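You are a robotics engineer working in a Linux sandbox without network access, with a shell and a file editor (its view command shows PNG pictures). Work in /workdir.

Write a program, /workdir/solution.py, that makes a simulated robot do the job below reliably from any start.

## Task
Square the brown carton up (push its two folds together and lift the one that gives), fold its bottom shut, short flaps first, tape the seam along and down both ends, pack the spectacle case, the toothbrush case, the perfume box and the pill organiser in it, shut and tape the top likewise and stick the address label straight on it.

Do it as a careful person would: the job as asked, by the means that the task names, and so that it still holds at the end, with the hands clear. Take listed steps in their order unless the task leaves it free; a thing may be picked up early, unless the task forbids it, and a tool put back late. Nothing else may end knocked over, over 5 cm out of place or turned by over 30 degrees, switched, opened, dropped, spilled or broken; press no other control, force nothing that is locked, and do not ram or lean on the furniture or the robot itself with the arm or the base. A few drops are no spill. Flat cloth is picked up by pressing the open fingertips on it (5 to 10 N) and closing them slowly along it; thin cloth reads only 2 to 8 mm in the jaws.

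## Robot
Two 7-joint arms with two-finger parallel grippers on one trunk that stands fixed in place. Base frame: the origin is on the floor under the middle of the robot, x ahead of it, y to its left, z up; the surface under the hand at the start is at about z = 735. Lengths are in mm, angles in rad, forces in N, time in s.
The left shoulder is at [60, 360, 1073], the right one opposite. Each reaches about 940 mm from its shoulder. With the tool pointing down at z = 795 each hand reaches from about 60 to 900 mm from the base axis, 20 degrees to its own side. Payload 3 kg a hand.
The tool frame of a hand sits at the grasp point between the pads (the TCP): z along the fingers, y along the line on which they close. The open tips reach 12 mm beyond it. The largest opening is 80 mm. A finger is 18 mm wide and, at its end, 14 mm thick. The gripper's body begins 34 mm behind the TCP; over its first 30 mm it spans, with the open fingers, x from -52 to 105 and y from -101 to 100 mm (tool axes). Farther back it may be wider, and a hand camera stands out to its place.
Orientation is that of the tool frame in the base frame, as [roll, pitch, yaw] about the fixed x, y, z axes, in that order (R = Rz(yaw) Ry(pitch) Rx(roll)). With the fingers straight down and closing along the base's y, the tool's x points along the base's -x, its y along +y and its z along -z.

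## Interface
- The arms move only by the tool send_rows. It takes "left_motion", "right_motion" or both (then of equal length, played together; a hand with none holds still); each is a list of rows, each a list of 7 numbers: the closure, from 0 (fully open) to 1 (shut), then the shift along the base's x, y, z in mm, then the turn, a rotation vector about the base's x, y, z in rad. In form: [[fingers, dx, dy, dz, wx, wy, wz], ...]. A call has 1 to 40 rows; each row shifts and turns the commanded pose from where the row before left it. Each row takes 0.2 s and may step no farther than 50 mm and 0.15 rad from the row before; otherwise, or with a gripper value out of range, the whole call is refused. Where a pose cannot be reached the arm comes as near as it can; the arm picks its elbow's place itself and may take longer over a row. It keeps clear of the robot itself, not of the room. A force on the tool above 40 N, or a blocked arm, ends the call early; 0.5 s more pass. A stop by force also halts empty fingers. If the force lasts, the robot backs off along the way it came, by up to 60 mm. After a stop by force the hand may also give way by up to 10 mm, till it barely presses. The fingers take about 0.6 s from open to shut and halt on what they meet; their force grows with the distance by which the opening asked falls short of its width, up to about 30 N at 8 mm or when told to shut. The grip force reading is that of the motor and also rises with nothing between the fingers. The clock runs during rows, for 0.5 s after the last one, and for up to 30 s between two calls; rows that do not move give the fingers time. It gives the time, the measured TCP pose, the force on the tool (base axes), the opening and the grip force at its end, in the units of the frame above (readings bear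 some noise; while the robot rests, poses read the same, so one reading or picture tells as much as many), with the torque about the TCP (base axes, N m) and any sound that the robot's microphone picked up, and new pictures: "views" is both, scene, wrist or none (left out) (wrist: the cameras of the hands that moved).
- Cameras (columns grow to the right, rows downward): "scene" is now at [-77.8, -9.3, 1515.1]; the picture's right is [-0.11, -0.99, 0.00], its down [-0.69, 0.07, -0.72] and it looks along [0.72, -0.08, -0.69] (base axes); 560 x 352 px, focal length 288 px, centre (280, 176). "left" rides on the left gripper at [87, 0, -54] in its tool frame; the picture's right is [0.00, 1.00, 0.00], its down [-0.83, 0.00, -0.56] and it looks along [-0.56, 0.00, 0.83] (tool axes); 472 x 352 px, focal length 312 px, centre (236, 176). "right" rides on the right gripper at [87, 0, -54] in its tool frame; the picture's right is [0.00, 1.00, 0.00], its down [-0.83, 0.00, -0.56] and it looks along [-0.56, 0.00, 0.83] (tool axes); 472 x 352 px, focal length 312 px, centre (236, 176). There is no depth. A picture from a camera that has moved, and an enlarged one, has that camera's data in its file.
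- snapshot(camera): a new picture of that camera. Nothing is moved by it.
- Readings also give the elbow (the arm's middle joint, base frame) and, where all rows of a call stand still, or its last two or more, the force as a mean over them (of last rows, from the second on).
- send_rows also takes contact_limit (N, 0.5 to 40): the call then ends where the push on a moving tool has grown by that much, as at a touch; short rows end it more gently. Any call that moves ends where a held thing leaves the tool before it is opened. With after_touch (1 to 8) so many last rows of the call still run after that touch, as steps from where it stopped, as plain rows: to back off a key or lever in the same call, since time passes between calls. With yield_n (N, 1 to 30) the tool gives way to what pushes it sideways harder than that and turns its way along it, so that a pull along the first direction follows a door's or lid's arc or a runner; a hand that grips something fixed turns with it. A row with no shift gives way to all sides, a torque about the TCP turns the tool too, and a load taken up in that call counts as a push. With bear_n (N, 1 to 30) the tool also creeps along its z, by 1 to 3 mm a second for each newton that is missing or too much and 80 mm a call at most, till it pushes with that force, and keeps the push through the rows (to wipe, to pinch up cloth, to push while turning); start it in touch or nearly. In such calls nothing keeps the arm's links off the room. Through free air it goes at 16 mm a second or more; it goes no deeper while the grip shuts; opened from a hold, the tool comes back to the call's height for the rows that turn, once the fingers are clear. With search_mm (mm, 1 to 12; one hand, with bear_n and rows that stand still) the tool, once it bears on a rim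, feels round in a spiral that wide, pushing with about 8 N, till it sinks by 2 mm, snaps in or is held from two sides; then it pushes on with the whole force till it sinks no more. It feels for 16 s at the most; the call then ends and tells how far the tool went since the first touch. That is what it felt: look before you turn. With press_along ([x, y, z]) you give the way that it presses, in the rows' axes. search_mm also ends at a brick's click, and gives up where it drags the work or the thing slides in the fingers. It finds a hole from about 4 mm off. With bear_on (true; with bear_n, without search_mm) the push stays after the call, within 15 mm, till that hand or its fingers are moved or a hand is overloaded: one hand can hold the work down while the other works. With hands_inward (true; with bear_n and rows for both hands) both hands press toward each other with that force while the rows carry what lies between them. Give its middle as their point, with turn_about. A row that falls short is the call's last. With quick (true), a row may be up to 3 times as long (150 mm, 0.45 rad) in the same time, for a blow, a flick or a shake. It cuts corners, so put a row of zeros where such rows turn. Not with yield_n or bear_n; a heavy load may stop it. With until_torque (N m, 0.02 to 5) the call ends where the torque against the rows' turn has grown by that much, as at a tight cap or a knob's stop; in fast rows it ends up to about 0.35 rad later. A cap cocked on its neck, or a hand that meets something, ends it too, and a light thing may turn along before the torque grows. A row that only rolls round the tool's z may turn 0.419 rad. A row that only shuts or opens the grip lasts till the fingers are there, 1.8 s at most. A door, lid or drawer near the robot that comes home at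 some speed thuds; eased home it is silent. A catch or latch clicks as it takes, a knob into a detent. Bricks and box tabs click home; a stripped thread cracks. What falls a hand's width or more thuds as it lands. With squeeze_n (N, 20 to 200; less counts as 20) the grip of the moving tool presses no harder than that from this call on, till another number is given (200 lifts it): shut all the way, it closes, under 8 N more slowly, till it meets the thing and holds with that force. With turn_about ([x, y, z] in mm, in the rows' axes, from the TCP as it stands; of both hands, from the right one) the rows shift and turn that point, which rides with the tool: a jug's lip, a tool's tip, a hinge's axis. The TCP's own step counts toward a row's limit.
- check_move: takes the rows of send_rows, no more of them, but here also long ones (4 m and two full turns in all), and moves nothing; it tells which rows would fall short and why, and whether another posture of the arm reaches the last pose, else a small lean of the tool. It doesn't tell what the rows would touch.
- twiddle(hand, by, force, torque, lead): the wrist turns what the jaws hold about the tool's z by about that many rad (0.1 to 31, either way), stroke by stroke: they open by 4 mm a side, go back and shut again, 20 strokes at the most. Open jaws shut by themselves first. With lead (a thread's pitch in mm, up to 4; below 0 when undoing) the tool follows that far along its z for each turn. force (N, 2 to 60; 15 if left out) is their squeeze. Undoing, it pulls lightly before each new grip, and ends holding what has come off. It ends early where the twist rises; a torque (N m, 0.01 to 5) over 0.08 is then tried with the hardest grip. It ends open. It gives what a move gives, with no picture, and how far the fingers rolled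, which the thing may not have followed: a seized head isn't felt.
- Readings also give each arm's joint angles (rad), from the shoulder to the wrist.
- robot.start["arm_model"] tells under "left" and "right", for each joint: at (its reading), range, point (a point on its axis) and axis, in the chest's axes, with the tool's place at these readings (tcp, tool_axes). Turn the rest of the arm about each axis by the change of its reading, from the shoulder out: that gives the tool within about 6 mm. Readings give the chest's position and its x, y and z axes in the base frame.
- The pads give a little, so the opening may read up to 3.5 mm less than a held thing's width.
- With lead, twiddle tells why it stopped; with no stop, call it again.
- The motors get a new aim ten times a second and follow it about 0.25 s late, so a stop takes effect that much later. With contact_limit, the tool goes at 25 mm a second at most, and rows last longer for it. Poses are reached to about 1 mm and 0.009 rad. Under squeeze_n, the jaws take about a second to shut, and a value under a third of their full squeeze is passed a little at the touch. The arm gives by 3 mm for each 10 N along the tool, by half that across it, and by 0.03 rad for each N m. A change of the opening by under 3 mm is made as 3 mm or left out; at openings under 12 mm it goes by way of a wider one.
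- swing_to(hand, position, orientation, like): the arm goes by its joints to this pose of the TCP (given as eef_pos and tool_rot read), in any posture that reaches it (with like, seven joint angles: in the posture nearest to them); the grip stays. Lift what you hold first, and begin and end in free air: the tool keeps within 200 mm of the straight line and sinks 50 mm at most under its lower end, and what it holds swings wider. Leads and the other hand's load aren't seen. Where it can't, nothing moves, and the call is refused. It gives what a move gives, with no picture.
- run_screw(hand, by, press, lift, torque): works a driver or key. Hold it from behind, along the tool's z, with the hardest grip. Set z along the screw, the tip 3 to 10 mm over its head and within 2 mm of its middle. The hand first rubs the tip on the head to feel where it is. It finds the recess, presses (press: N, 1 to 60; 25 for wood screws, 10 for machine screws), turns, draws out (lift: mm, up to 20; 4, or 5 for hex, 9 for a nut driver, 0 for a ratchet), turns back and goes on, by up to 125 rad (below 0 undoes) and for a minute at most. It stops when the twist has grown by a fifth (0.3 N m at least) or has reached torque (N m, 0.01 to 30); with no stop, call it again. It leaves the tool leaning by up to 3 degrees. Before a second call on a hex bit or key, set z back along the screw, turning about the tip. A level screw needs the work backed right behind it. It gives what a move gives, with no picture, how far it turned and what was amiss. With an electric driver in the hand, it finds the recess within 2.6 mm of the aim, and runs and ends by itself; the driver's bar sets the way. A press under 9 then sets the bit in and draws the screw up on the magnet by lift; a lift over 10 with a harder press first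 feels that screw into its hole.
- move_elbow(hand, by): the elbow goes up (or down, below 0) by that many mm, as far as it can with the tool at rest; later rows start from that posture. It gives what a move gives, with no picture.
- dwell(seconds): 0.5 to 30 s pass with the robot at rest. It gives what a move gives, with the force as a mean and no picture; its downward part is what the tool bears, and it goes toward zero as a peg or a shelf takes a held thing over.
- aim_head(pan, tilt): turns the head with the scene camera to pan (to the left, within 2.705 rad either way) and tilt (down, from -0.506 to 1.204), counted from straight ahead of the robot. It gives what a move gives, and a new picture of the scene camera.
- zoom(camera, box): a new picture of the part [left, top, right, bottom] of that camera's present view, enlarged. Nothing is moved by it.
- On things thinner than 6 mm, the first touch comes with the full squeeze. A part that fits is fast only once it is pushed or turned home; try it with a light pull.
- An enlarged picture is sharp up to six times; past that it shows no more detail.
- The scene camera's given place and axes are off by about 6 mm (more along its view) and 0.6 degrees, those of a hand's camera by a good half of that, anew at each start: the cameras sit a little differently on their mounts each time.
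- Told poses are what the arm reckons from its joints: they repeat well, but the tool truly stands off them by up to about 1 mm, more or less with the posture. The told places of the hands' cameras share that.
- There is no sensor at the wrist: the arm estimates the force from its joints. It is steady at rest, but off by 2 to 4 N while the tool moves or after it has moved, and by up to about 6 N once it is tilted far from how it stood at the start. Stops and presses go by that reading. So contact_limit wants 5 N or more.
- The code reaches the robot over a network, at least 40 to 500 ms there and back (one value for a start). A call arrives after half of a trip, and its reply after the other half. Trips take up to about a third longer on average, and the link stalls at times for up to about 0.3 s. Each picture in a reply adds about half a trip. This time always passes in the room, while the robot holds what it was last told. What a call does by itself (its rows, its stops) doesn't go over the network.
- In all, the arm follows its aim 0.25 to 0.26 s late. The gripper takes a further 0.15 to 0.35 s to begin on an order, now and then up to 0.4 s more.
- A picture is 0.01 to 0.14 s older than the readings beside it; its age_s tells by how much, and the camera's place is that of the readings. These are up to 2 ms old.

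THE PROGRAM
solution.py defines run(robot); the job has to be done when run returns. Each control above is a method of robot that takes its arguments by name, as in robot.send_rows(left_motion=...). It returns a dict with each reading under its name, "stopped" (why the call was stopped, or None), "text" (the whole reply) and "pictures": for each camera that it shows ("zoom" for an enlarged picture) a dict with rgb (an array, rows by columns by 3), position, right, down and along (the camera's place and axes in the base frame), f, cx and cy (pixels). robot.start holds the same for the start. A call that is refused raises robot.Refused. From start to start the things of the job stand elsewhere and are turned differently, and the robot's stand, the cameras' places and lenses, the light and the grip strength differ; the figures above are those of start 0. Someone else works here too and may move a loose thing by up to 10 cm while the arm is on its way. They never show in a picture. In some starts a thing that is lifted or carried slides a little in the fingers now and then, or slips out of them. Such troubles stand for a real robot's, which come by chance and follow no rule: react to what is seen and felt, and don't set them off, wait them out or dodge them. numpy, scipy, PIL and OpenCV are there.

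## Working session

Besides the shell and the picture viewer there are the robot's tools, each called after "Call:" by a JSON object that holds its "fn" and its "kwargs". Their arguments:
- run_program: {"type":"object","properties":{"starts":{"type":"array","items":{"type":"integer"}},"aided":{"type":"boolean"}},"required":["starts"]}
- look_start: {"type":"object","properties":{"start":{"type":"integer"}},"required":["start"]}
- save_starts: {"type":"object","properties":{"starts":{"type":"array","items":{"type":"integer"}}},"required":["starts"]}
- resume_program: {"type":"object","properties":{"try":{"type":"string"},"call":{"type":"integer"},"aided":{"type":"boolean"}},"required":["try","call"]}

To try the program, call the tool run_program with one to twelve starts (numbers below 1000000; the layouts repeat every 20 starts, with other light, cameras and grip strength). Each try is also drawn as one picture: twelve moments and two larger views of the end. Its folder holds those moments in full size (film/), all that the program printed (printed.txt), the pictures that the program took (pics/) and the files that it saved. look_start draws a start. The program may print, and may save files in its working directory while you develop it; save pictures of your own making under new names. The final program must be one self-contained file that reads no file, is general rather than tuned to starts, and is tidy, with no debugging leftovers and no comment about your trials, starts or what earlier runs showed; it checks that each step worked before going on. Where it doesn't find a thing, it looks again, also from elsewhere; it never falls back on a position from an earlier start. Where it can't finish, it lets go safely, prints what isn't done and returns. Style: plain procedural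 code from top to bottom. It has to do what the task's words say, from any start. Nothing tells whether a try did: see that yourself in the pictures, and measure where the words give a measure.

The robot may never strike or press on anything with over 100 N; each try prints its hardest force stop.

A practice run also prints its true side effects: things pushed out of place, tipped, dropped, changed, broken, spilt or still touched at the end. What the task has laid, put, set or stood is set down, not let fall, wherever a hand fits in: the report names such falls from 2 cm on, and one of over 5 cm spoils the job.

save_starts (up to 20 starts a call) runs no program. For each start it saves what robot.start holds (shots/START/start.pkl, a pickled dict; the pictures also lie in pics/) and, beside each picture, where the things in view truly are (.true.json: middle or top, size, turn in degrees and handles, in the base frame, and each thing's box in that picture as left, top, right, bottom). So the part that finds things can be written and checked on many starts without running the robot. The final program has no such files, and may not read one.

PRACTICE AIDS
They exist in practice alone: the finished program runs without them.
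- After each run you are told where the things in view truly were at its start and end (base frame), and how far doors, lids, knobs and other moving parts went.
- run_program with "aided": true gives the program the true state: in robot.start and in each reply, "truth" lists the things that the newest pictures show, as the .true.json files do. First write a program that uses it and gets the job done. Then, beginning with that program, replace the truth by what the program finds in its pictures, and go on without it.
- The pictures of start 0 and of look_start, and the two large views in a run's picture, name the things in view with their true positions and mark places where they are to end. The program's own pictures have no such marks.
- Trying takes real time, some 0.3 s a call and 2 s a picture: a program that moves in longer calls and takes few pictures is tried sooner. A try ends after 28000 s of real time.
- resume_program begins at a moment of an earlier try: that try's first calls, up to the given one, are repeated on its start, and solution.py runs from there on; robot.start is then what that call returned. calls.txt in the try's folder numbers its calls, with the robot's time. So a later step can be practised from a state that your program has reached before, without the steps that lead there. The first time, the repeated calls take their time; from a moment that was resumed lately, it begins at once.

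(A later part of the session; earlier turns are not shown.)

```bash
cd /workdir; cat dev/lib3.py dev/lib4.py
```

```text
def yaw_of(u): return np.degrees(np.arctan2(u[1],u[0]))
def fliproute(h,C,u,C2,A2,sign,pitch=15):
    """poses of one hand: approach, squeeze, lift, roll, set down, release"""
    A1=yaw_of(u)-32.8
    def at(M,A,roll,p,gap):
        a=axes(A)[0]; o=a*(1 if h=='left' else -1); z=-o*cos(p)-UP*sin(p)
        x=rot(a,roll)@-UP; x=unit(x-z*(x@z))
        return M+o*(135.3+gap+9*sin(p))-12*z,frame(z,np.cross(z,x)),.55
    A,B=C+UP*855,C2+UP*803; M=(C+C2)/2+UP*945; m=(A1+A2)/2; k=-3
    r=[at(A+UP*80,A1,0,pitch,50),at(A,A1,0,pitch,30),at(A,A1,0,pitch,k),at(A+UP*15,A1,0,pitch,k),at(M,m,0,0,k)]
    r+=[at(M,m,sign*x,0,k) for x in range(15,181,15)]
    return r+[at(B+UP*15,A2,180,pitch,k),at(B,A2,180,pitch,k),at(B,A2,180,pitch,35),at(B+UP*80,A2,180,pitch,55)]
swing0=swing
def swing(h,p=None,R=None,q=None,depth=0):
    if q is None: q=posture(h,p,R)
    try: return swing0(h,p,R,q)
    except S['robot'].Refused:
        if depth>2: raise
        print('    split',depth); swing(h,q=(qnow(h)+q)/2,depth=depth+1); return swing(h,p,R,q,depth+1)
box0=box
def box():
    call('snapshot',camera='scene'); c=TR['brown carton']
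    if c['centre'][2]>830: return box0()
    u=axes(c['yaw'])[0]; C=np.array(c['centre'])-86.75*np.cross(UP,u); C[2]=0; u=u*np.sign(u[1]); return C,u,np.cross(u,UP)
def flaps():
    c=TR['brown carton']; C=np.array(c['centre'])-(1 if c['centre'][2]<830 else -1)*86.75*np.cross(UP,axes(c['yaw'])[0]); k='t' if c['centre'][2]<830 else 'b'
    print('    ',C.round(),c['yaw']%180,c['tilt'],' '.join(''.join(w[0] for w in n.split()[2:4]).replace('f','F')+'=%g'%t['now'] for n,t in sorted(TR.items()) if 'now' in t and n in S['seen'] and n.split()[3][0]==k))
def standup():
    head(0,.72)
    c=np.array(TR['brown carton']['centre']); c[2]=0
    yaw=TR['brown carton']['yaw']+90
    Z=rot([0,0,1],yaw)
    yl=120; yr=-290; yd=-120; x=-3; G=.45; TIP=V(-9,0,12)
    def hands(A,C,ll,lr,Q=Z):
        RL=Q@rot([1,0,0],-ll)@frame([0,0,-1],[1,0,0]); RR=Q@rot([1,0,0],lr)@frame([0,0,-1],[-1,0,0])
        return (A-RL@TIP,RL,G),(C-RR@TIP,RR,G)
    def two(*W,**k):
        W=[hands(c+Z@V(x,yl-dl,zl),c+Z@V(x,yr+dr,zr),6,8) for dl,zl,dr,zr in W]; path({'left':[w[0] for w in W],'right':[w[1] for w in W]},**k)
    push=lambda:(S['left_contact_force'][1]-S['right_contact_force'][1])/2
    two((-10,830,-10,830)); two((-10,750,-10,750),step=20)
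    zt={}
    for h in('left','right'):
        by(h,[0,0,-20],step=1.5,contact_limit=6); p,R=pose(h); zt[h]=(p+R@V(9,0,12))[2]; show('table %.1f'%zt[h]); by(h,[0,0,3])
    hl=zt['left']+2.5; hr=zt['right']+8.5
    two((-10,hl,-10,hr),(7,hl,7,hr),step=4); print(push())
    def dia(th,pre):
        t,a=np.radians([th,th*.415])
        return 240*(1-np.cos(a))+pre,hl+240*np.sin(a)+1,170*(1-np.cos(t-a))+pre,hr+170*np.sin(t-a)-3
    two(dia(6,7),dia(12,7),dia(20,6),dia(28,5),step=5); print(push())
    two(dia(45,4),dia(60,3),step=10); print(push()); joints()
    dl,zl,dr,zr=dia(60,3); M=c+Z@V(x,(yl-dl+yr+dr)/2,(zl+zr)/2)
    def air(M,th,lean,roll,yaw):
        d=np.sqrt(240**2+170**2+2*240*170*np.cos(np.radians(th)))/2-2
        Q=rot([0,0,1],yaw)@rot([0,1,0],roll)
        return hands(M+Q@V(0,d,0),M+Q@V(0,-d,0),lean,lean,Q)
    def seq(a,b,n,tag,**k):
        W=[air(a[0]+(b[0]-a[0])*s,*[u+(v-u)*s for u,v in zip(a[1:],b[1:])]) for s in np.arange(1,n+1)/n]
        path({'left':[w[0] for w in W],'right':[w[1] for w in W]},**k); print(tag,'%.1f'%push()); return b
    k=(M,60,7,0,yaw)
    Y=-30; X=678
    k=seq(k,(V(X-30,Y,940),75,50,0,0),16,'up')
    k=seq(k,(V(X-50,Y,950),85,90,0,0),12,'lean')
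    k=seq(k,(V(X-50,Y,950),95,90,90,0),20,'roll')
    k=seq(k,(V(X,Y,900),126,90,90,0),14,'over')
    k=seq(k,(V(X,Y,874),126,90,90,0),5,'down')
    k=seq(k,(V(X,Y,874),60,90,90,0),25,'rel')
    path({h:[(S['cmd'][h][0]+V(0,0,200),None)] for h in('left','right')}); joints()
    for h in('left','right'): swing(h,q=REST)
def shorts():
    C,u,v=box(); flaps()
    def tip(o,side,a,tau,rho=46):
        a,t=np.radians([a,tau]); z=-o*np.sin(t)-UP*np.cos(t); R=frame(z,np.cross(z,v*side))
        X=C+o*120+UP*918+rho*(-o*np.sin(a)+UP*np.cos(a))+(o*np.cos(a)+UP*np.sin(a))*(3.5+14*abs(np.cos(a+t)))-v*side*26
        return X-12*z,R,1.
    O={'left':u,'right':-u}
    T=lambda a:np.interp(a,[-20,30,128],[14,20,32])
    def route(h,side):
        p,R,g=tip(O[h],side,-20,T(-20)); return [(p+UP*70,R,g)]+[tip(O[h],side,a,T(a)) for a in(-20,30,60,90,125)]
    side=min((1,-1),key=lambda s:sum(plan(h,route(h,s))[0] for h in O))
    for h in O: grip(h,1); enter(h,route(h,side))
    both({h:[route(h,side)[1]] for h in O},step=20); a0=-20
    both({h:[tip(O[h],side,x,T(x)) for x in np.linspace(-20,128,20)[1:]] for h in O}); show('short')
    both({h:[tip(O[h],side,x,T(x)) for x in(110,90,70,50)]+[route(h,side)[0]] for h in O},views='scene'); flaps()
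    for h in O: swing(h,q=REST)
def reyaw2(C,u,C2,psi2,Z0):
    psi=yaw_of(u); opts={}
    for h in('left','right'):
        routes=[]
        for turn in((psi2-psi)%180,(psi2-psi)%180-180):
            if abs(turn)>100: continue
            for side in(1,-1):
                def at(s,dz=0):
                    uu,w=axes(psi+turn*s); return (C+(C2-C)*s+uu*side*121.7+UP*(Z0+50+dz),frame(-UP,uu))
                r=[at(0,70)]+[at(s) for s in np.linspace(0,1,9)]+[at(1,70)]; routes+=[r,flipped(r)]
        opts[h]=(plan(h,*routes)[0],routes)
    h=min(opts,key=lambda h:opts[h][0]); grip(h,.4); r=enter(h,*opts[h][1])
    go(h,*r[1],step=20); grip(h,1); path({h:r[2:-1]},step=15,turn=.08); show('dragged'); grip(h,.4); go(h,*r[-1]); swing(h,q=REST)
def closing(C,u,Z0,a0):
    w=np.cross(u,UP); at=lambda a,b,c:C+u*a+w*b+UP*(Z0+c)
    def K(depth,b,h,g,pitch,roll=0):
        x=UP*cos(roll)-w*sin(roll); z=-u*cos(pitch)-x*sin(pitch)
        return at(120-depth,b,h)-12*z,frame(z,np.cross(z,x)),g
    KS=[K(d,40,h+8.5,1,15) for d,h in[(-25,110),(-15,58),(0,58),(34,54),(34,25),(34,-8)]]
    z=w*sin(25)-UP*cos(25); RH=frame(z,np.cross(z,w)); TH=V(-9,-40*np.sign(RH[:,1]@u),12)
    HS=[(at(d-120,b,h)-RH@TH,RH,0.) for d,b,h in[(-15,10,110),(-15,10,62),(-3,10,62),(29,10,55),(52,6,35),(56,6,29),(63,2,11),(80,2,7),(80,2,-6)]]
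    F=lambda a,g,d=33:K(d,85-68*sin(a)+1.75*cos(a),68*cos(a)+1.75*sin(a),g,8,a)
    KP=[K(-20,40,25,1,15),F(a0,.3,-20),F(a0,.3)]
    KF=[F(a,1) for a in np.linspace(a0,62,int((62-a0)/8)+1)[1:]]
    KO=[F(62,.75),F(62,.75,-20),K(-20,0,40,0,20),K(30,0,25,0,20),K(30,0,3,0,20)]
    RP=frame(-UP,np.cross(-UP,-u))
    P=lambda b,h,a=50:(at(a,b,h+12),RP,0.)
    HU=[(HS[-1][0]-w*15+UP*25,RH,0.),(HS[-1][0]-w*15+UP*125,RH,0.)]
    def Q(a,ins,gap):
        r=lambda a:w*sin(a)+UP*cos(a); n=lambda a:w*cos(a)-UP*sin(a); l=a*.45
        return at(50,-85,0)+r(a)*85-n(a)*3.5+n(l)*(40-gap)-r(l)*(ins-12),frame(-r(l),np.cross(-r(l),-u)),0.
    HP=[P(-57,120)]*(a0<-20)+[Q(a0,-35,16),Q(a0,22,16)]+[Q(a,16-a/10,0) for a in np.arange(a0+10,-4,10)]+[P(40-(85-70*sin(a)+3.5*cos(a)),70*cos(a)+3.5*sin(a)) for a in(10,20,32,43)]+[P(0,36),P(0,3)]
    return at,KS,KP,KF,KO,HS,HU,HP,P
def close(C,u,Z0,a0):
    at,KS,KP,KF,KO,HS,HU,HP,P=closing(C,u,Z0,a0); w=np.cross(u,UP)
    grip('left',1); grip('right',0); n=2+(a0<-20)
    enter('left',KS+KP+KF+KO); enter('right',HS+HU+HP)
    both({'left':KS[1:4],'right':HS[1:4]},step=10,views='scene'); show('short'); flaps()
    both({'left':KS[4:6],'right':HS[4:6]},step=10,views='scene'); show('short'); flaps()
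    path({'right':HS[6:]},step=6,views='scene'); show('short'); flaps()
    path({'left':KP},step=20); grip('left',1,views='scene'); show('pinch'); flaps()
    k=len(KF)//2
    for part in(KF[:k],KF[k:]):
        path({'left':part},step=6,views='scene'); show('long1'); flaps()
        if S['stopped']: return
    path({'right':HU+HP[:n]},step=30,views='scene'); show('over2'); flaps()
    if HP[n:-6]: path({'right':HP[n:-6]},step=8)
    path({'right':HP[-6:-1]},step=8,views='scene'); show('long2'); flaps()
    if S['stopped']: return
    grip('left',.75); path({'left':KO[:2]},step=10); path({'right':HP[-1:]},step=6,views='scene'); show('both'); flaps()
    path({'left':KO[2:4]},step=20); path({'left':KO[4:]},step=4)
    path({'right':[P(0,40),P(0,40,-85),P(0,10,-85)]},step=30); go('right',*P(0,-1,-85),step=3,views='scene'); flaps()
    return P
def tape_route(T=56): return [(-160,70,0),(-150,-62,0),(-140,-62,0),(-128,-62,0),(-128,-5,0),(-129,7,0),(-124,11,0),(-110,11,0),(-60,11,0),(60,11,15),(115,11,T-22),(123,11,T-10),(129,7,T-3),(129,0,T),(129,-62,T),(170,-50,T-8),(170,60,T-15)]

q0=V(1.35,.75,-1.5,1.8,1.86,.91,-1.52)
def hold_mid(C,u,Z0,P):
    w=np.cross(u,UP); mid,side=holds(C,u,Z0); tcp=V(46,0,1)
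    OBST.append((C+UP*(Z0-90),u,V(124,89,95)))
    route=[gunpose(C,u,Z0,*x,tcp) for x in tape_route()]; qg=posture('right',*route[0],near=q0)
    by('left',[0,0,20]); by('left',u*80+UP*100); OTHER['left']=[sweep('right',qg,route,True)]; c,qs,_=plan('left',[side(0)]); OTHER['left']=[]; print('plan side',c,qs.round(2))
    top=(mid(120)[0]+u*60+w*40,mid(0)[1]); q=track('left',qs,dense([x[:2] for x in[side(0),side(35),mid(35),mid(0),top]]))[-1,0]; swing('left',*top,q)
    path({'left':[mid(30),mid(4)]},step=20); bear('left'); show('K')
    go('right',*P(0,130,-85)); swing('right',q=REST); box(); flaps()
```

```bash
cd /workdir; cat dev/lib5.py dev/lib6.py dev/e36.py dev/e44.py dev/P.py dev/lg.sh dev/last.sh dev/mk.sh
```

```text
def standroute(c,yaw,C1,A1=0,Ym=60):
    """stages of poses for both hands; c is the middle between the two folds"""
    TIP=V(-9,0,12); Z=rot(UP,yaw)
    def hands(A,B,ll,lr,Q):
        RL=Q@rot([1,0,0],-ll)@frame([0,0,-1],[1,0,0]); RR=Q@rot([1,0,0],lr)@frame([0,0,-1],[-1,0,0])
        return (A-RL@TIP,RL,.45),(B-RR@TIP,RR,.45)
    two=lambda dl,zl,dr,zr:hands(c+Z@V(-3,205-dl,zl),c+Z@V(-3,-205+dr,zr),6,8,Z)
    hl,hr=738,744
    def dia(th,pre):
        a=th*.415; return 240*(1-cos(a))+pre,hl+240*sin(a)+1,170*(1-cos(th-a))+pre,hr+170*sin(th-a)-3
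    dl,zl,dr,zr=dia(60,3); M=c+Z@V(-3,(dr-dl)/2,(zl+zr)/2)
    def air(M,th,lean,roll,yaw):
        d=np.sqrt(240**2+170**2+2*240*170*cos(th))/2-2; Q=rot(UP,yaw)@rot([0,1,0],roll)
        return hands(M+Q@V(0,d,0),M+Q@V(0,-d,0),lean,lean,Q)
    H=V(C1[0]-50,Ym,0)
    K=[(M,60,7,0,yaw),((M*V(1,1,0)+H)/2+UP*940,75,50,0,(yaw+A1)/2),(H+UP*950,85,90,0,A1),(H+UP*950,95,90,90,A1),(C1+UP*900,126,90,90,A1),(C1+UP*874,126,90,90,A1),(C1+UP*874,60,90,90,A1)]
    St=[[two(-10,830,-10,830)],[two(-10,750,-10,750),two(-10,hl,-10,hr)],[two(7,hl,7,hr)],[two(*dia(*x)) for x in((6,7),(12,7),(20,6),(28,5))],[two(*dia(45,4)),two(*dia(60,3))]]
    for a,b,n in zip(K,K[1:],(16,12,20,14,5,20)): St.append([air(*[p+(q-p)*s for p,q in zip(a,b)]) for s in np.arange(1,n+1)/n])
    St.append([tuple((p+UP*150,R,g) for p,R,g in St[-1][-1])])
    return St
call1=call
def call(name,**k):
    r=call1(name,**k); S['ymin']=min(S.get('ymin',0),ymin(qnow('right')))
    if r.get('stopped') and 'contact_limit' not in k: raise SystemExit
    return r
def tapeit(Z0):
    C,u,w=box(); g=dict(yaw=-80,handles=[[813,-307,764.]]); OBST[:]=[(C+UP*(Z0-90),u,V(124,89,95))]
    G=rot(UP,g['yaw']); Hd=np.array(g['handles'][0]); R=G@RG; A=56; P=Hd+G@V(A,0,2.5)
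    grip('right',.45); enter('right',[(P+UP*150,R),(P,R)])
    path({'right':[(P+UP*30,R),(P,R)]},step=12)
    grip('right',1); tcp=G.T@(pose('right')[0]-Hd); print(tcp,S['right_grasp_force'])
    by('right',[0,0,10],step=3); by('right',[0,0,300],step=25); snap('right','x'); gun()
    gp=lambda s,h,t:gunpose(C,u,Z0,s,h,t,tcp); swing('right',*gp(-160,140,0),posture('right',*gp(-160,140,0),near=q0))
    mid,side=holds(C,u,Z0)
    def to(*W,**k):
        path({'right':[gp(*x) for x in W]},**{'step':8,'turn':.06,**k})
        p,R=pose('right'); X=p+R@RG.T@(V(236,-33,0)-tcp)-C; F=np.array(S['right_contact_force'])
        print(W[-1],'%.1f %.0f F %.1f %.1f T %.2f'%(X@u,X[2]-Z0,F@u,F[2],S['right_ft_torque']@w),'w',S['right_width'],S['right_grasp_force'],extra()[:100])
    T=-25
    to((-160,70,T),(-150,-66,T),step=20); to((-140,-66,T)); to((-126,-62,T),(-124,-35,T),step=4); to((-123,-3,T),step=5); to((-127,14,T),(-121,18,T),(-111,16,T),(-100,11,T+5),step=5); to((-60,11,0))
    by('left',[0,0,35],step=15); path({'left':[side(35),side(3)]},step=25); bear('left')
    to((60,11,15),(110,11,38),step=12); to((122,12,50),(132,10,56),(137,2,58),(136,-7,58),step=6); to((127,-10,58),(125,-30,58),step=5); to((123,-62,58),step=5); joints('right'); to((170,-50,50),(170,60,45),step=20)
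    by('left',UP*60+w*40); swing('left',q=PARK)
    swing('right',*gp(-160,150,0),posture('right',*gp(-160,150,0),near=q0)); snap('right','x'); gun(); enter('right',[(P+UP*300,R),(P,R)])
    go('right',P+UP*12,R,step=25); go('right',P-UP*6,R,contact_limit=6,step=2); grip('right',.4); by('right',UP*150)
    C,u,v=box(); walls(C,u,Z0); flaps()
def splay(C,u,Z0,to=130):
    w=np.cross(u,UP)
    def tip(o,a,lean,rho=55):
        z=-o*sin(lean)-UP*cos(lean); R=frame(z,np.cross(z,o))
        n=-o*cos(a)+UP*sin(a); X=C+o*85+UP*Z0+rho*(o*sin(a)+UP*cos(a))+n*(9*abs(cos(a+lean)))-o*max(0,lean-a)*.3
        return X-12*z,R,1.
    w=w*np.sign(w[1]); O={'left':w,'right':-w}; T=lambda h,a:np.interp(a,[0,60,130],[30,10,10] if O[h][0]<0 else [0,-5,-5])
    def route(h):
        p,R,g=tip(O[h],-10,T(h,-10),65); return [(p+UP*60+O[h]*(80 if O[h][0]<0 else 0),R,g),(p,R,g)]+[tip(O[h],a,T(h,a),np.interp(a,[0,60],[65,55])) for a in(15,30,45,60,75,90,110,to)]
    for h in O: grip(h,1); enter(h,route(h))
    both({h:[(route(h)[1][0]+UP*45,None)] for h in O}); show('near')
    for i in(1,3,5,7,8,9):
        both({h:route(h)[max(1,i-1) if i<8 else i:i+1] for h in O},views='scene',step=12); show('i=%d'%i); flaps()
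    zoom_at('scene',C+UP*830,250,'a2')
    both({h:[route(h)[k] for k in(8,7,5)]+[(route(h)[5][0]+UP*120,None)] for h in O},views='scene'); flaps()

def reyaw2(C,u,C2,psi2,Z0):
    psi=yaw_of(u); opts={}
    for h in('left','right'):
        routes=[]
        for turn in((psi2-psi)%180,(psi2-psi)%180-180):
            if abs(turn)>100: continue
            for side in(1,-1):
                def at(s,dz=0):
                    uu,w=axes(psi+turn*s); return (C+(C2-C)*s+uu*side*121.7+UP*(Z0+50+dz),frame(-UP,uu))
                r=[at(0,70)]+[at(s) for s in np.linspace(0,1,9)]+[at(1,70)]; routes+=[r,flipped(r)]
        opts[h]=(plan(h,*routes)[0],routes)
    h=min(opts,key=lambda h:opts[h][0]); grip(h,.4); r=enter(h,*opts[h][1])
    go(h,*r[1],step=20); grip(h,1); path({h:r[2:-1]},step=15,turn=.08); show('dragged'); grip(h,.4); go(h,*r[-1]); swing(h,q=REST)
def pack(h,name,C,u,lane,lean,depth):
    snap('scene','x'); t=TR[name]; L,Wd,H=t['size']; a=axes(t['yaw'])[0]; w=np.cross(u,UP); routes=[]
    P=V(*t['centre'][:2],735+H-depth+12); o=w*np.sign(lane); z=o*sin(lean)-UP*cos(lean)
    low=(42+(85-abs(lane))*sin(lean))/cos(lean)
    for s1 in(1,-1):
        for s2 in(1,-1):
            R=frame(-UP,np.cross(-UP,a*s1)); R2=frame(z,np.cross(z,u*s2)); X=C+w*lane-u*s2*10+UP*(839.5-low)-12*z
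            hi=lambda p:V(p[0],p[1],1000)
            routes.append([(P+UP*100,R),(P,R),(hi(P),R),(hi(X),R2),(X+UP*25,R2),(X,R2)])
    grip(h,1-(Wd+24)/80); r=enter(h,*routes); go(h,*r[1],step=25); call('dwell',seconds=.5); f0=S[h+'_contact_force'][2]
    grip(h,1,squeeze_n=20); by(h,UP*20,step=10); call('dwell',seconds=.5); print(name,'width',S[h+'_width'],'grip',S[h+'_grasp_force'],'weight',f0-S[h+'_contact_force'][2])
    path({h:r[2:5]},step=35); go(h,r[5][0]-UP*3,step=3,contact_limit=6,views='scene'); show('down'); print('   ',TR[name]['centre'],TR[name]['tilt'],'short of',pose(h)[0][2]-r[5][0][2])
    grip(h,1-(Wd+8)/80,squeeze_n=200); go(h,r[3][0],step=25); swing(h,q=REST); snap('scene','x')
    d=np.array(TR[name]['centre'])-C; print('    ->',d@u,d@w,d[2],TR[name]['yaw'],TR[name]['tilt']); flaps()
def run(robot):
    init(robot); WALL[0]=-560
    C,u,v=box(); flaps(); splay(C,u,839.5)
    for h in('left','right'): swing(h,q=REST)
    zoom_at('scene',C+UP*830,250,'a3'); C,u,v=box(); flaps()
    pack('left','spectacle case',C,u,38,20,12); pack('left','perfume box',C,u,-42,20,12)
    pack('right','toothbrush case',C,u,38,12,14); pack('right','pill organiser',C,u,-42,12,13)
    zoom_at('scene',C+UP*830,250,'a4'); C,u,v=box(); reyaw2(C,u,V(700,-130,0),125,839.5); C,u,v=box(); flaps(); zoom_at('scene',C+UP*830,250,'a5')
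import pickle
def run(robot):
    init(robot); WALL[0]=-510; D={'pics':[]}
    def take(tag,r,cam):
        D['pics'].append(dict(r['pictures'][cam],tag=tag,q={h:qnow(h) for h in('left','right')},w={h:S[h+'_width'] for h in('left','right')},pose={h:pose(h) for h in('left','right')}))
    for h in('left','right'): swing(h,q=REST)
    r=call('aim_head',pan=0,tilt=.72); take('scene',r,'scene'); P=r['pictures']['scene']
    if 'brown carton' in TR: t=TR['brown carton']; c=V(*t['centre'][:2],742)+85*axes(t['yaw'])[0]
    else: c=V(710,-100,742)
    def zoom(tag,X,half):
        u,v=px(P,X); w=half*P['f']/((X-P['position'])@P['along']); h=w*352/560
        take(tag,call('zoom',camera='scene',box=[int(u-w),int(v-h),int(u+w),int(v+h)]),'zoom')
    zoom('zc',c,330); zoom('zl',c+V(50,330,20),330); zoom('zr',c+V(50,-370,10),330)
    for h,sg in(('left',1),('right',-1)):
        R=[]
        for az,z in((195,1080),(140,1130),(80,1060)):
            o=axes(az*sg)[0]; R.append((V(c[0],c[1],z)+200*o,frame(-UP,np.cross(-UP,o))))
        enter(h,R[::-1])
        for i,x in enumerate(R[::-1]):
            if i: go(h,*x)
            take(h,call('snapshot',camera=h),h)
        swing(h,q=REST)
    D['truth']=dict(TR); D['ymin']=S['ymin']; pickle.dump(D,open('survey.pkl','wb')); print(S['ymin'],S['time_s'])
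import pickle,glob,sys,time
from PIL import Image
exec(''.join(open(f).read() for f in sorted(glob.glob('/workdir/src/[a-d]_*.py'))))
np.set_printoptions(precision=1,suppress=True,linewidth=200)
def pose(h): return S['P'][h]
def joints(h): return S['Q'][h]
def load(f):
    D=pickle.load(open(f,'rb')); S['mount']={c:np.zeros(6) for c in('scene','left','right')}; S['white']={}; V=[]
    for p in D['pics']:
        S['P']=p['pose']; S['Q']=p['q']; S.update({h+'_width':w for h,w in p['w'].items()})
        V.append(make_view(p['tag'] if p['tag'] in HANDS else 'scene',p))
    return V,D['truth']
def draw(v,boxes,colour):
    im=v['rgb'].copy(); m=mask(v,colour).astype(np.uint8); im[(m-cv2.erode(m,np.ones((3,3),np.uint8)))>0]=(0,255,255); im[v['hidden']]//=2
    s=silhouette(v,boxes); im[(s-cv2.erode(s,np.ones((3,3),np.uint8)))>0]=(255,0,0); return im
def sheet(ims,cols):
    w=max(i.shape[1] for i in ims); h=max(i.shape[0] for i in ims); m=Image.new('RGB',(w*cols,h*((len(ims)+cols-1)//cols)))
    for k,i in enumerate(ims): m.paste(Image.fromarray(i),(w*(k%cols),h*(k//cols)))
    m.save('/workdir/m.png')
#!/bin/bash
cd $(/workdir/dev/last.sh); cat log.txt | cut -c1-600 | sed 's/ w0.0 g[12].\..//g; s/ [bFlr][bt]=-\?0\b\( \|$\)/ /g; s/ [bFlr][bt]=-\?0\b\( \|$\)/ /g; s/  */ /g' | if [ "$1" = r ]; then sed 's/ l: p.* r: / /'; elif [ "$1" = l ]; then sed 's/ r: p\[[^]]*\] F\[[^]]*\]\( w[0-9.]* g[0-9.]*\)\?//'; else cat; fi; grep -A12 Traceback printed.txt | tail -6
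#!/bin/bash
ls -dt /workdir/runs/* | head -1
#!/bin/bash
cat /workdir/dev/lib0.py /workdir/dev/lib1.py "$@" > /workdir/solution.py
```

View /workdir/start0/pics/000_scene.png

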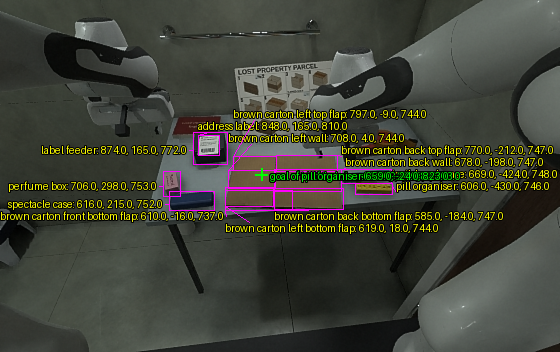

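```bash
cd /workdir; cat dev/lib0.py dev/lib1.py | cut -c1-260; ls /tmp/t*.py
```

```text
import numpy as np, json, time
from scipy.spatial.transform import Rotation as Rot
from PIL import Image
np.set_printoptions(precision=1,suppress=True,linewidth=200)
S={}
import builtins
def print(*a):
    with open('log.txt','a') as f: builtins.print(*a,file=f)
TR={}
D=np.diag([-1.,1,-1])
def V(*a): return np.array(a,float)
def unit(v): v=np.array(v,float); return v/np.linalg.norm(v)
def rot(axis,deg): return Rot.from_rotvec(unit(axis)*np.radians(deg)).as_matrix()
def frame(z,y):
    z=unit(z); y=np.array(y,float); y=unit(y-z*(y@z)); return np.column_stack([np.cross(y,z),y,z])
def note(r):
    for k,v in r.items():
        if k not in('pictures','truth'): S[k]=v
    if r.get('truth'):
        t=r['truth']
        t=t['things'] if isinstance(t,dict) else t
        for x in t: TR[x['name']]=x
        S['seen']=[x['name'] for x in t]
    return r
def init(robot):
    S['robot']=robot; note(robot.start); S['n']=0
    S['g']={h:float(np.clip(1-S[h+'_width']/80,0,1)) if S[h+'_grasp_force']<5 else 1. for h in('left','right')}
    S['cmd']={h:pose(h) for h in('left','right')}
def pose(h):
    return np.array(S[h+'_eef_pos'],float), Rot.from_euler('xyz',S[h+'_tool_rot']).as_matrix()
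def extra():
    return ' | '.join(l for l in S['text'].split('\n') if not any(l.startswith(k) for k in('time_s','left_','right_','chest','head pan','pictures','stops so')) and 'joints allow' not in l).replace('the force on the tool changed by as much as was asked; the com
def show(tag=''):
    print(f"[{S['n']}] {tag} t={S['time_s']}",*[f"{h[0]}: p{np.array(S[h+'_eef_pos'])} F{np.array(S[h+'_contact_force'])} w{S[h+'_width']} g{S[h+'_grasp_force']}" for h in('left','right')],extra())
def call(name,**k):
    S['n']+=1
    return note(getattr(S['robot'],name)(**k))
def path(way,step=45,turn=.14,**k):
    """way: {hand:[(p,R[,g]),...]} equal lengths"""
    rows={h:[] for h in way}; cur=dict(S['cmd'])
    N=len(next(iter(way.values())))
    for i in range(N):
        dd={}
        for h in way:
            w=way[h][i]; p0,R0=cur[h]
            p=p0 if w[0] is None else np.array(w[0],float); R=R0 if w[1] is None else w[1]
            if len(w)>2: S['g'][h]=w[2]
            dd[h]=(p-p0,Rot.from_matrix(R@R0.T).as_rotvec()); cur[h]=(p,R)
        n=max(int(max(np.linalg.norm(d)/step,np.linalg.norm(w)/turn)-1e-6)+1 for d,w in dd.values())
        for h in way: rows[h]+=[[float(S['g'][h]),*map(float,dd[h][0]/n),*map(float,dd[h][1]/n)]]*n
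    n=len(next(iter(rows.values()))); c=(n+39)//40; m=(n+c-1)//c
    for i in range(0,n,m):
        r=call('send_rows',**{h+'_motion':rows[h][i:i+m] for h in way},**k)
        if r['stopped']: break
    for h in way: S['cmd'][h]=pose(h) if (r['stopped'] or 'bear_n' in k or 'yield_n' in k) else cur[h]
    return r
def go(h,p=None,R=None,g=None,**k):
    return path({h:[(p,R) if g is None else (p,R,g)]},**k)
def by(h,d,**k): return go(h,S['cmd'][h][0]+np.array(d,float),**k)
def grip(h,g,**k): return go(h,None,None,g,**k)
def keep(r,cam,name):
    P=r['pictures'][cam]
    Image.fromarray(P['rgb']).save(name+'.png')
    json.dump({k:(v.tolist() if hasattr(v,'tolist') else v) for k,v in P.items() if k!='rgb'},open(name+'.json','w'))
    return P
def snap(cam,name):
    P=keep(call('snapshot',camera=cam),cam,name); S['pic_'+cam]=P; return P
def px(P,X):
    d=np.array(X,float)-P['position']; z=d@P['along']
    return np.stack([P['cx']+P['f']*(d@P['right'])/z,P['cy']+P['f']*(d@P['down'])/z],-1)
def zoom_at(cam,X,half,name):
    if cam!='scene' or 'pic_scene' not in S: S['pic_'+cam]=call('snapshot',camera=cam)['pictures'][cam]
    P=S['pic_'+cam]; H,W=P['rgb'].shape[:2]
    u,v=px(P,X); w=min(W/2,half*P['f']/((np.array(X)-P['position'])@P['along'])); h=w*H/W
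    u=np.clip(u,w,W-w); v=np.clip(v,h,H-h)
    return keep(call('zoom',camera=cam,box=[int(u-w),int(v-h),int(u+w),int(v+h)]),'zoom',name)
def head(pan,tilt):
    r=call('aim_head',pan=pan,tilt=tilt); S['pic_scene']=r['pictures']['scene']
def carton():
    c=TR.get('brown carton')
    print('    C',c and [c[k] for k in('centre','yaw','tilt')],'' if 'brown carton' in S['seen'] else '(old)',' '.join(''.join(w[0] for w in n.split()[2:]).replace('f','F',1 if 'front' in n else 0).rstrip('f')+'=%g'%t['now'] for n,t in sorted(TR.items()) if 'n
def cam_pose(X,along,right,dist):
    """tool pose that puts the hand camera at dist from X, looking along"""
    a=unit(along); r=unit(np.array(right,float)-a*(a@np.array(right,float))); d=np.cross(a,r)
    C=np.column_stack([r,d,a]); Ct=np.array([[0,1,0],[-.8277,0,-.5611],[-.5611,0,.8277]]).T
    R=C@Ct.T; R=Rot.from_matrix(R).as_matrix()
    return np.array(X,float)-a*dist-R@V(87,0,-54),R
np.set_printoptions(precision=1)
def joints(*hs):
    for h in hs or('left','right'): print('    q',h[0],[round(v,2) for v in S[h+'_joint angles']],'elbow',np.array(S[h+'_elbow']).round())
def st(tag):
    show(tag); carton()
def gun():
    g=TR.get('red tape gun')
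    if 'red tape gun' not in S['seen']: print('    gun unseen'); return
    p,R=pose('right'); print('    G',g['centre'],g['yaw'],g['tilt'],'in tool: centre',R.T@(np.array(g['centre'])-p),'handle',R.T@(np.array(g['handles'][0])-p),'T',S['right_ft_torque'])

LIM=np.array([[-2.862,2.862],[-1.727,1.727],[-2.862,2.862],[.105,3.036],[-2.862,2.862],[-.575,3.124],[-3.647,2.076]])
SH={'left':V(60,360,1073),'right':V(60,-360,1073)}
SG={'left':V(-1,1,-1,1,-1,1,-1),'right':np.ones(7)}
def about(i,t):
    t=np.asarray(t,float); M=np.zeros(t.shape+(3,3)); j,k=(i+1)%3,(i+2)%3
    M[...,i,i]=1; M[...,j,j]=M[...,k,k]=np.cos(t); M[...,k,j]=np.sin(t); M[...,j,k]=-np.sin(t); return M
OFF=[V(0,0,0),V(0,0,0),V(0,0,316),V(82.5,0,0),V(-82.5,0,384),V(0,0,0),V(-88,0,0)]
def chain(h,q):
    q=np.asarray(q,float)*SG[h]; R=np.eye(3); p=SH[h]; out=[]
    for i in range(7):
        p=p+R@OFF[i]; R=R@about(1 if i%2 else 2,q[...,i]); out.append((p+0*R[...,0],R))
    return out+[(p+207*R[...,2],R)]
def postures(h,p,R,n=240):
    q7=np.tile(np.linspace(-np.pi,np.pi,n,endpoint=False),4); b5=np.repeat([0,0,1,1],n); b2=np.repeat([1,-1,1,-1],n)
    R6=R@about(2,-q7); W=p-207*R[:,2]+88*R6[...,0]-SH[h]
    A,B=316*384-82.5**2,82.5*700
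    with np.errstate(invalid='ignore'):
        q4=np.arctan2(B,A)+np.arccos(((W**2).sum(1)-2*82.5**2-316**2-384**2)/2/np.hypot(A,B))
        u=about(1,-q4)@V(82.5,0,316)+OFF[4]; w=np.einsum('nji,nj->ni',R6,W)
        q5=np.arcsin(-w[:,1]/u[:,0])
    q5=np.where(b5,np.pi-q5,q5)
    q6=np.arctan2(u[:,0]*np.cos(q5),u[:,2])-np.arctan2(w[:,0],w[:,2])
    R3=R6@about(1,-q6)@about(2,-q5)@about(1,-q4)
    q2=b2*np.arccos(np.clip(R3[:,2,2],-1,1)); q1=np.arctan2(b2*R3[:,1,2],b2*R3[:,0,2]); q3=np.arctan2(b2*R3[:,2,1],-b2*R3[:,2,0])
    Q=np.stack([q1,q2,q3,q4,q5,q6,q7],1)*SG[h]; mid=LIM.mean(1)
    Q=Q[np.isfinite(Q).all(1)]; Q=(Q-mid+np.pi)%(2*np.pi)-np.pi+mid
    return Q[((Q>LIM[:,0])&(Q<LIM[:,1])).all(1)]
BALLS=[(2,(0,0,0),58),(2,(0,0,-100),62),(3,(0,68,0),50),(3,(0,-68,0),50),(3,(-82.5,0,80),60),(4,(0,0,-200),62),(4,(0,0,0),58),(4,(0,85,0),48),(4,(0,-85,0),48),(6,(0,0,-35),50),(6,(0,0,60),50),
       (7,(0,70,-66),36),(7,(0,-70,-66),36),(7,(87,0,-62),24)]
RAD=np.array([b[2] for b in BALLS])
def balls(h,Q):
    c=chain(h,Q); return np.stack([c[i][0]+c[i][1]@V(*o) for i,o,r in BALLS],-2)
def qnow(h): return np.array(S[h+'_joint angles'])
def ymin(Q):
    B=balls('right',Q); return np.where(B[...,0]-RAD<560,B[...,1]-RAD,B[...,1]-RAD+120).min(-1)
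def posture(h,p,R,near=None,wall=-500):
    Q=postures(h,np.array(p,float),R)
    if not len(Q): return None
    near=V(0,.4,0,1.8,0,1,-.8) if near is None else near
    m=np.minimum(Q-LIM[:,0],LIM[:,1]-Q)
    c=((Q-near)**2*V(1,1,1,.3,.3,.3,.2)).sum(1)+20*(np.clip(.5-m,0,None)**2).sum(1)
    if h=='right': c+=(np.clip(wall+30-ymin(Q),0,None)/20)**2
    return Q[c.argmin()]
def swing(h,p=None,R=None,q=None):
    if p is None: p,R=chain(h,q)[-1]
    if q is None: q=posture(h,p,R)
    r=call('swing_to',hand=h,position=[float(v) for v in p],orientation=[float(v) for v in Rot.from_matrix(R).as_euler('xyz')],like=[float(v) for v in q])
    S['cmd'][h]=pose(h); return r
REST=V(0,-.5,0,1.9,0,1.74,0)
def joints(*hs):
    for h in hs or('left','right'): print('    q',h[0],[round(v,2) for v in S[h+'_joint angles']],'ymin %d'%ymin(qnow(h)) if h=='right' else '')
def call(name,**k):
    S['n']+=1
    r=note(getattr(S['robot'],name)(**k))
    if r.get('stopped') and 'contact_limit' not in k: show('STOPPED '+name)
    elif 'out of reach' in r['text']: show('REACH')
    return r
UP=V(0,0,1)
def box():
    call('snapshot',camera='scene')
    c=TR['brown carton']; t=np.radians(c['yaw']); u=V(np.cos(t),np.sin(t),0); n=np.cross(UP,u)
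    C=np.array(TR['brown carton inside']['top']); C[2]=0
    if u[1]<0: u=-u
    return C,u,np.cross(u,UP)
def flaps():
    print('    ',TR['brown carton inside']['top'],TR['brown carton']['yaw'],TR['brown carton']['tilt'],' '.join(''.join(w[0] for w in n.split()[2:4]).replace('f','F')+'=%g'%t['now'] for n,t in sorted(TR.items()) if 'now' in t and n in S['seen'] and (abs(t['now
def track(h,q,poses,gain=0.,rest=None):
    """joint paths (steps, postures, 7) that the arm takes from the postures q along the poses"""
    q=np.atleast_2d(np.array(q,float)); out=[]
    for p,R in poses:
        for _ in range(3):
            c=chain(h,q); t,Q=c[-1]
            A=np.stack([c[i][1][...,1 if i%2 else 2]*SG[h][i] for i in range(7)],1); P=np.stack([c[i][0] for i in range(7)],1)
            J=np.concatenate([np.cross(A,t[:,None]-P)/1000,A],2)
            e=np.concatenate([(p-t)/1000,Rot.from_matrix(R@Q.transpose(0,2,1)).as_rotvec()],1)
            q=q+np.clip((J@np.linalg.solve(J.transpose(0,2,1)@J+1e-4*np.eye(6),e[...,None]))[...,0],-.3,.3)
        out.append(q)
    return np.array(out)
def between(a,b,step=25,turn=.1):
    d=b[0]-a[0]; w=Rot.from_matrix(b[1]@a[1].T).as_rotvec(); n=int(max(np.linalg.norm(d)/step,np.linalg.norm(w)/turn))+1
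    return [(a[0]+d*s,Rot.from_rotvec(w*s).as_matrix()@a[1]) for s in np.arange(1,n+1)/n]
WALL=[-560.]
def strain(h,Q):
    m=np.minimum(Q-LIM[:,0],LIM[:,1]-Q); m[...,3]=np.minimum(m[...,3],Q[...,3]-.45)
    c=(np.clip(1-m/.35,0,None)**2).sum(-1)*10
    B=balls(h,Q)
    c=c+(np.clip(1-(B[...,:11,2]-RAD[:11]-790)/30,0,None)**2).sum(-1)
    if h=='right': c=c+10*np.clip(1-(ymin(Q)-WALL[0])/40,0,None)**2
    return c
def dense(poses):
    return [poses[0]]+[x for a,b in zip(poses,poses[1:]) for x in between(a,b,40,.15)]
def plan(h,*routes):
    best=(1e9,None,None)
    for r in routes:
        P=dense([x[:2] for x in r]); Q=postures(h,*P[0],n=120)
        if not len(Q): continue
        T=track(h,Q,P); miss=np.linalg.norm(chain(h,T)[-1][0]-np.array([p for p,R in P])[:,None],axis=-1)
        c=(strain(h,T)+miss**2).max(0)+((T[...,2]**2+T[...,1]**2).mean(0))*.5+.05*((Q-qnow(h))**2).sum(1)
        i=c.argmin()
        if c[i]<best[0]: best=(c[i],Q[i],r)
    return best
def flipped(r): return [(w[0],w[1]@np.diag([-1.,-1,1]),*w[2:]) for w in r]
def enter(h,*routes):
    c,q,r=plan(h,*routes); print('    plan',h,'%.1f'%c,q.round(2).tolist(),'route',[i for i,x in enumerate(routes) if x is r]); swing(h,r[0][0],r[0][1],q); return r
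def both(W,**k): return path({h:W[h] for h in W},**k)
/tmp/t1.py
/tmp/t2.py
/tmp/t3.py
/tmp/t4.py
/tmp/t5.py
/tmp/t6.py
/tmp/t7.py
```

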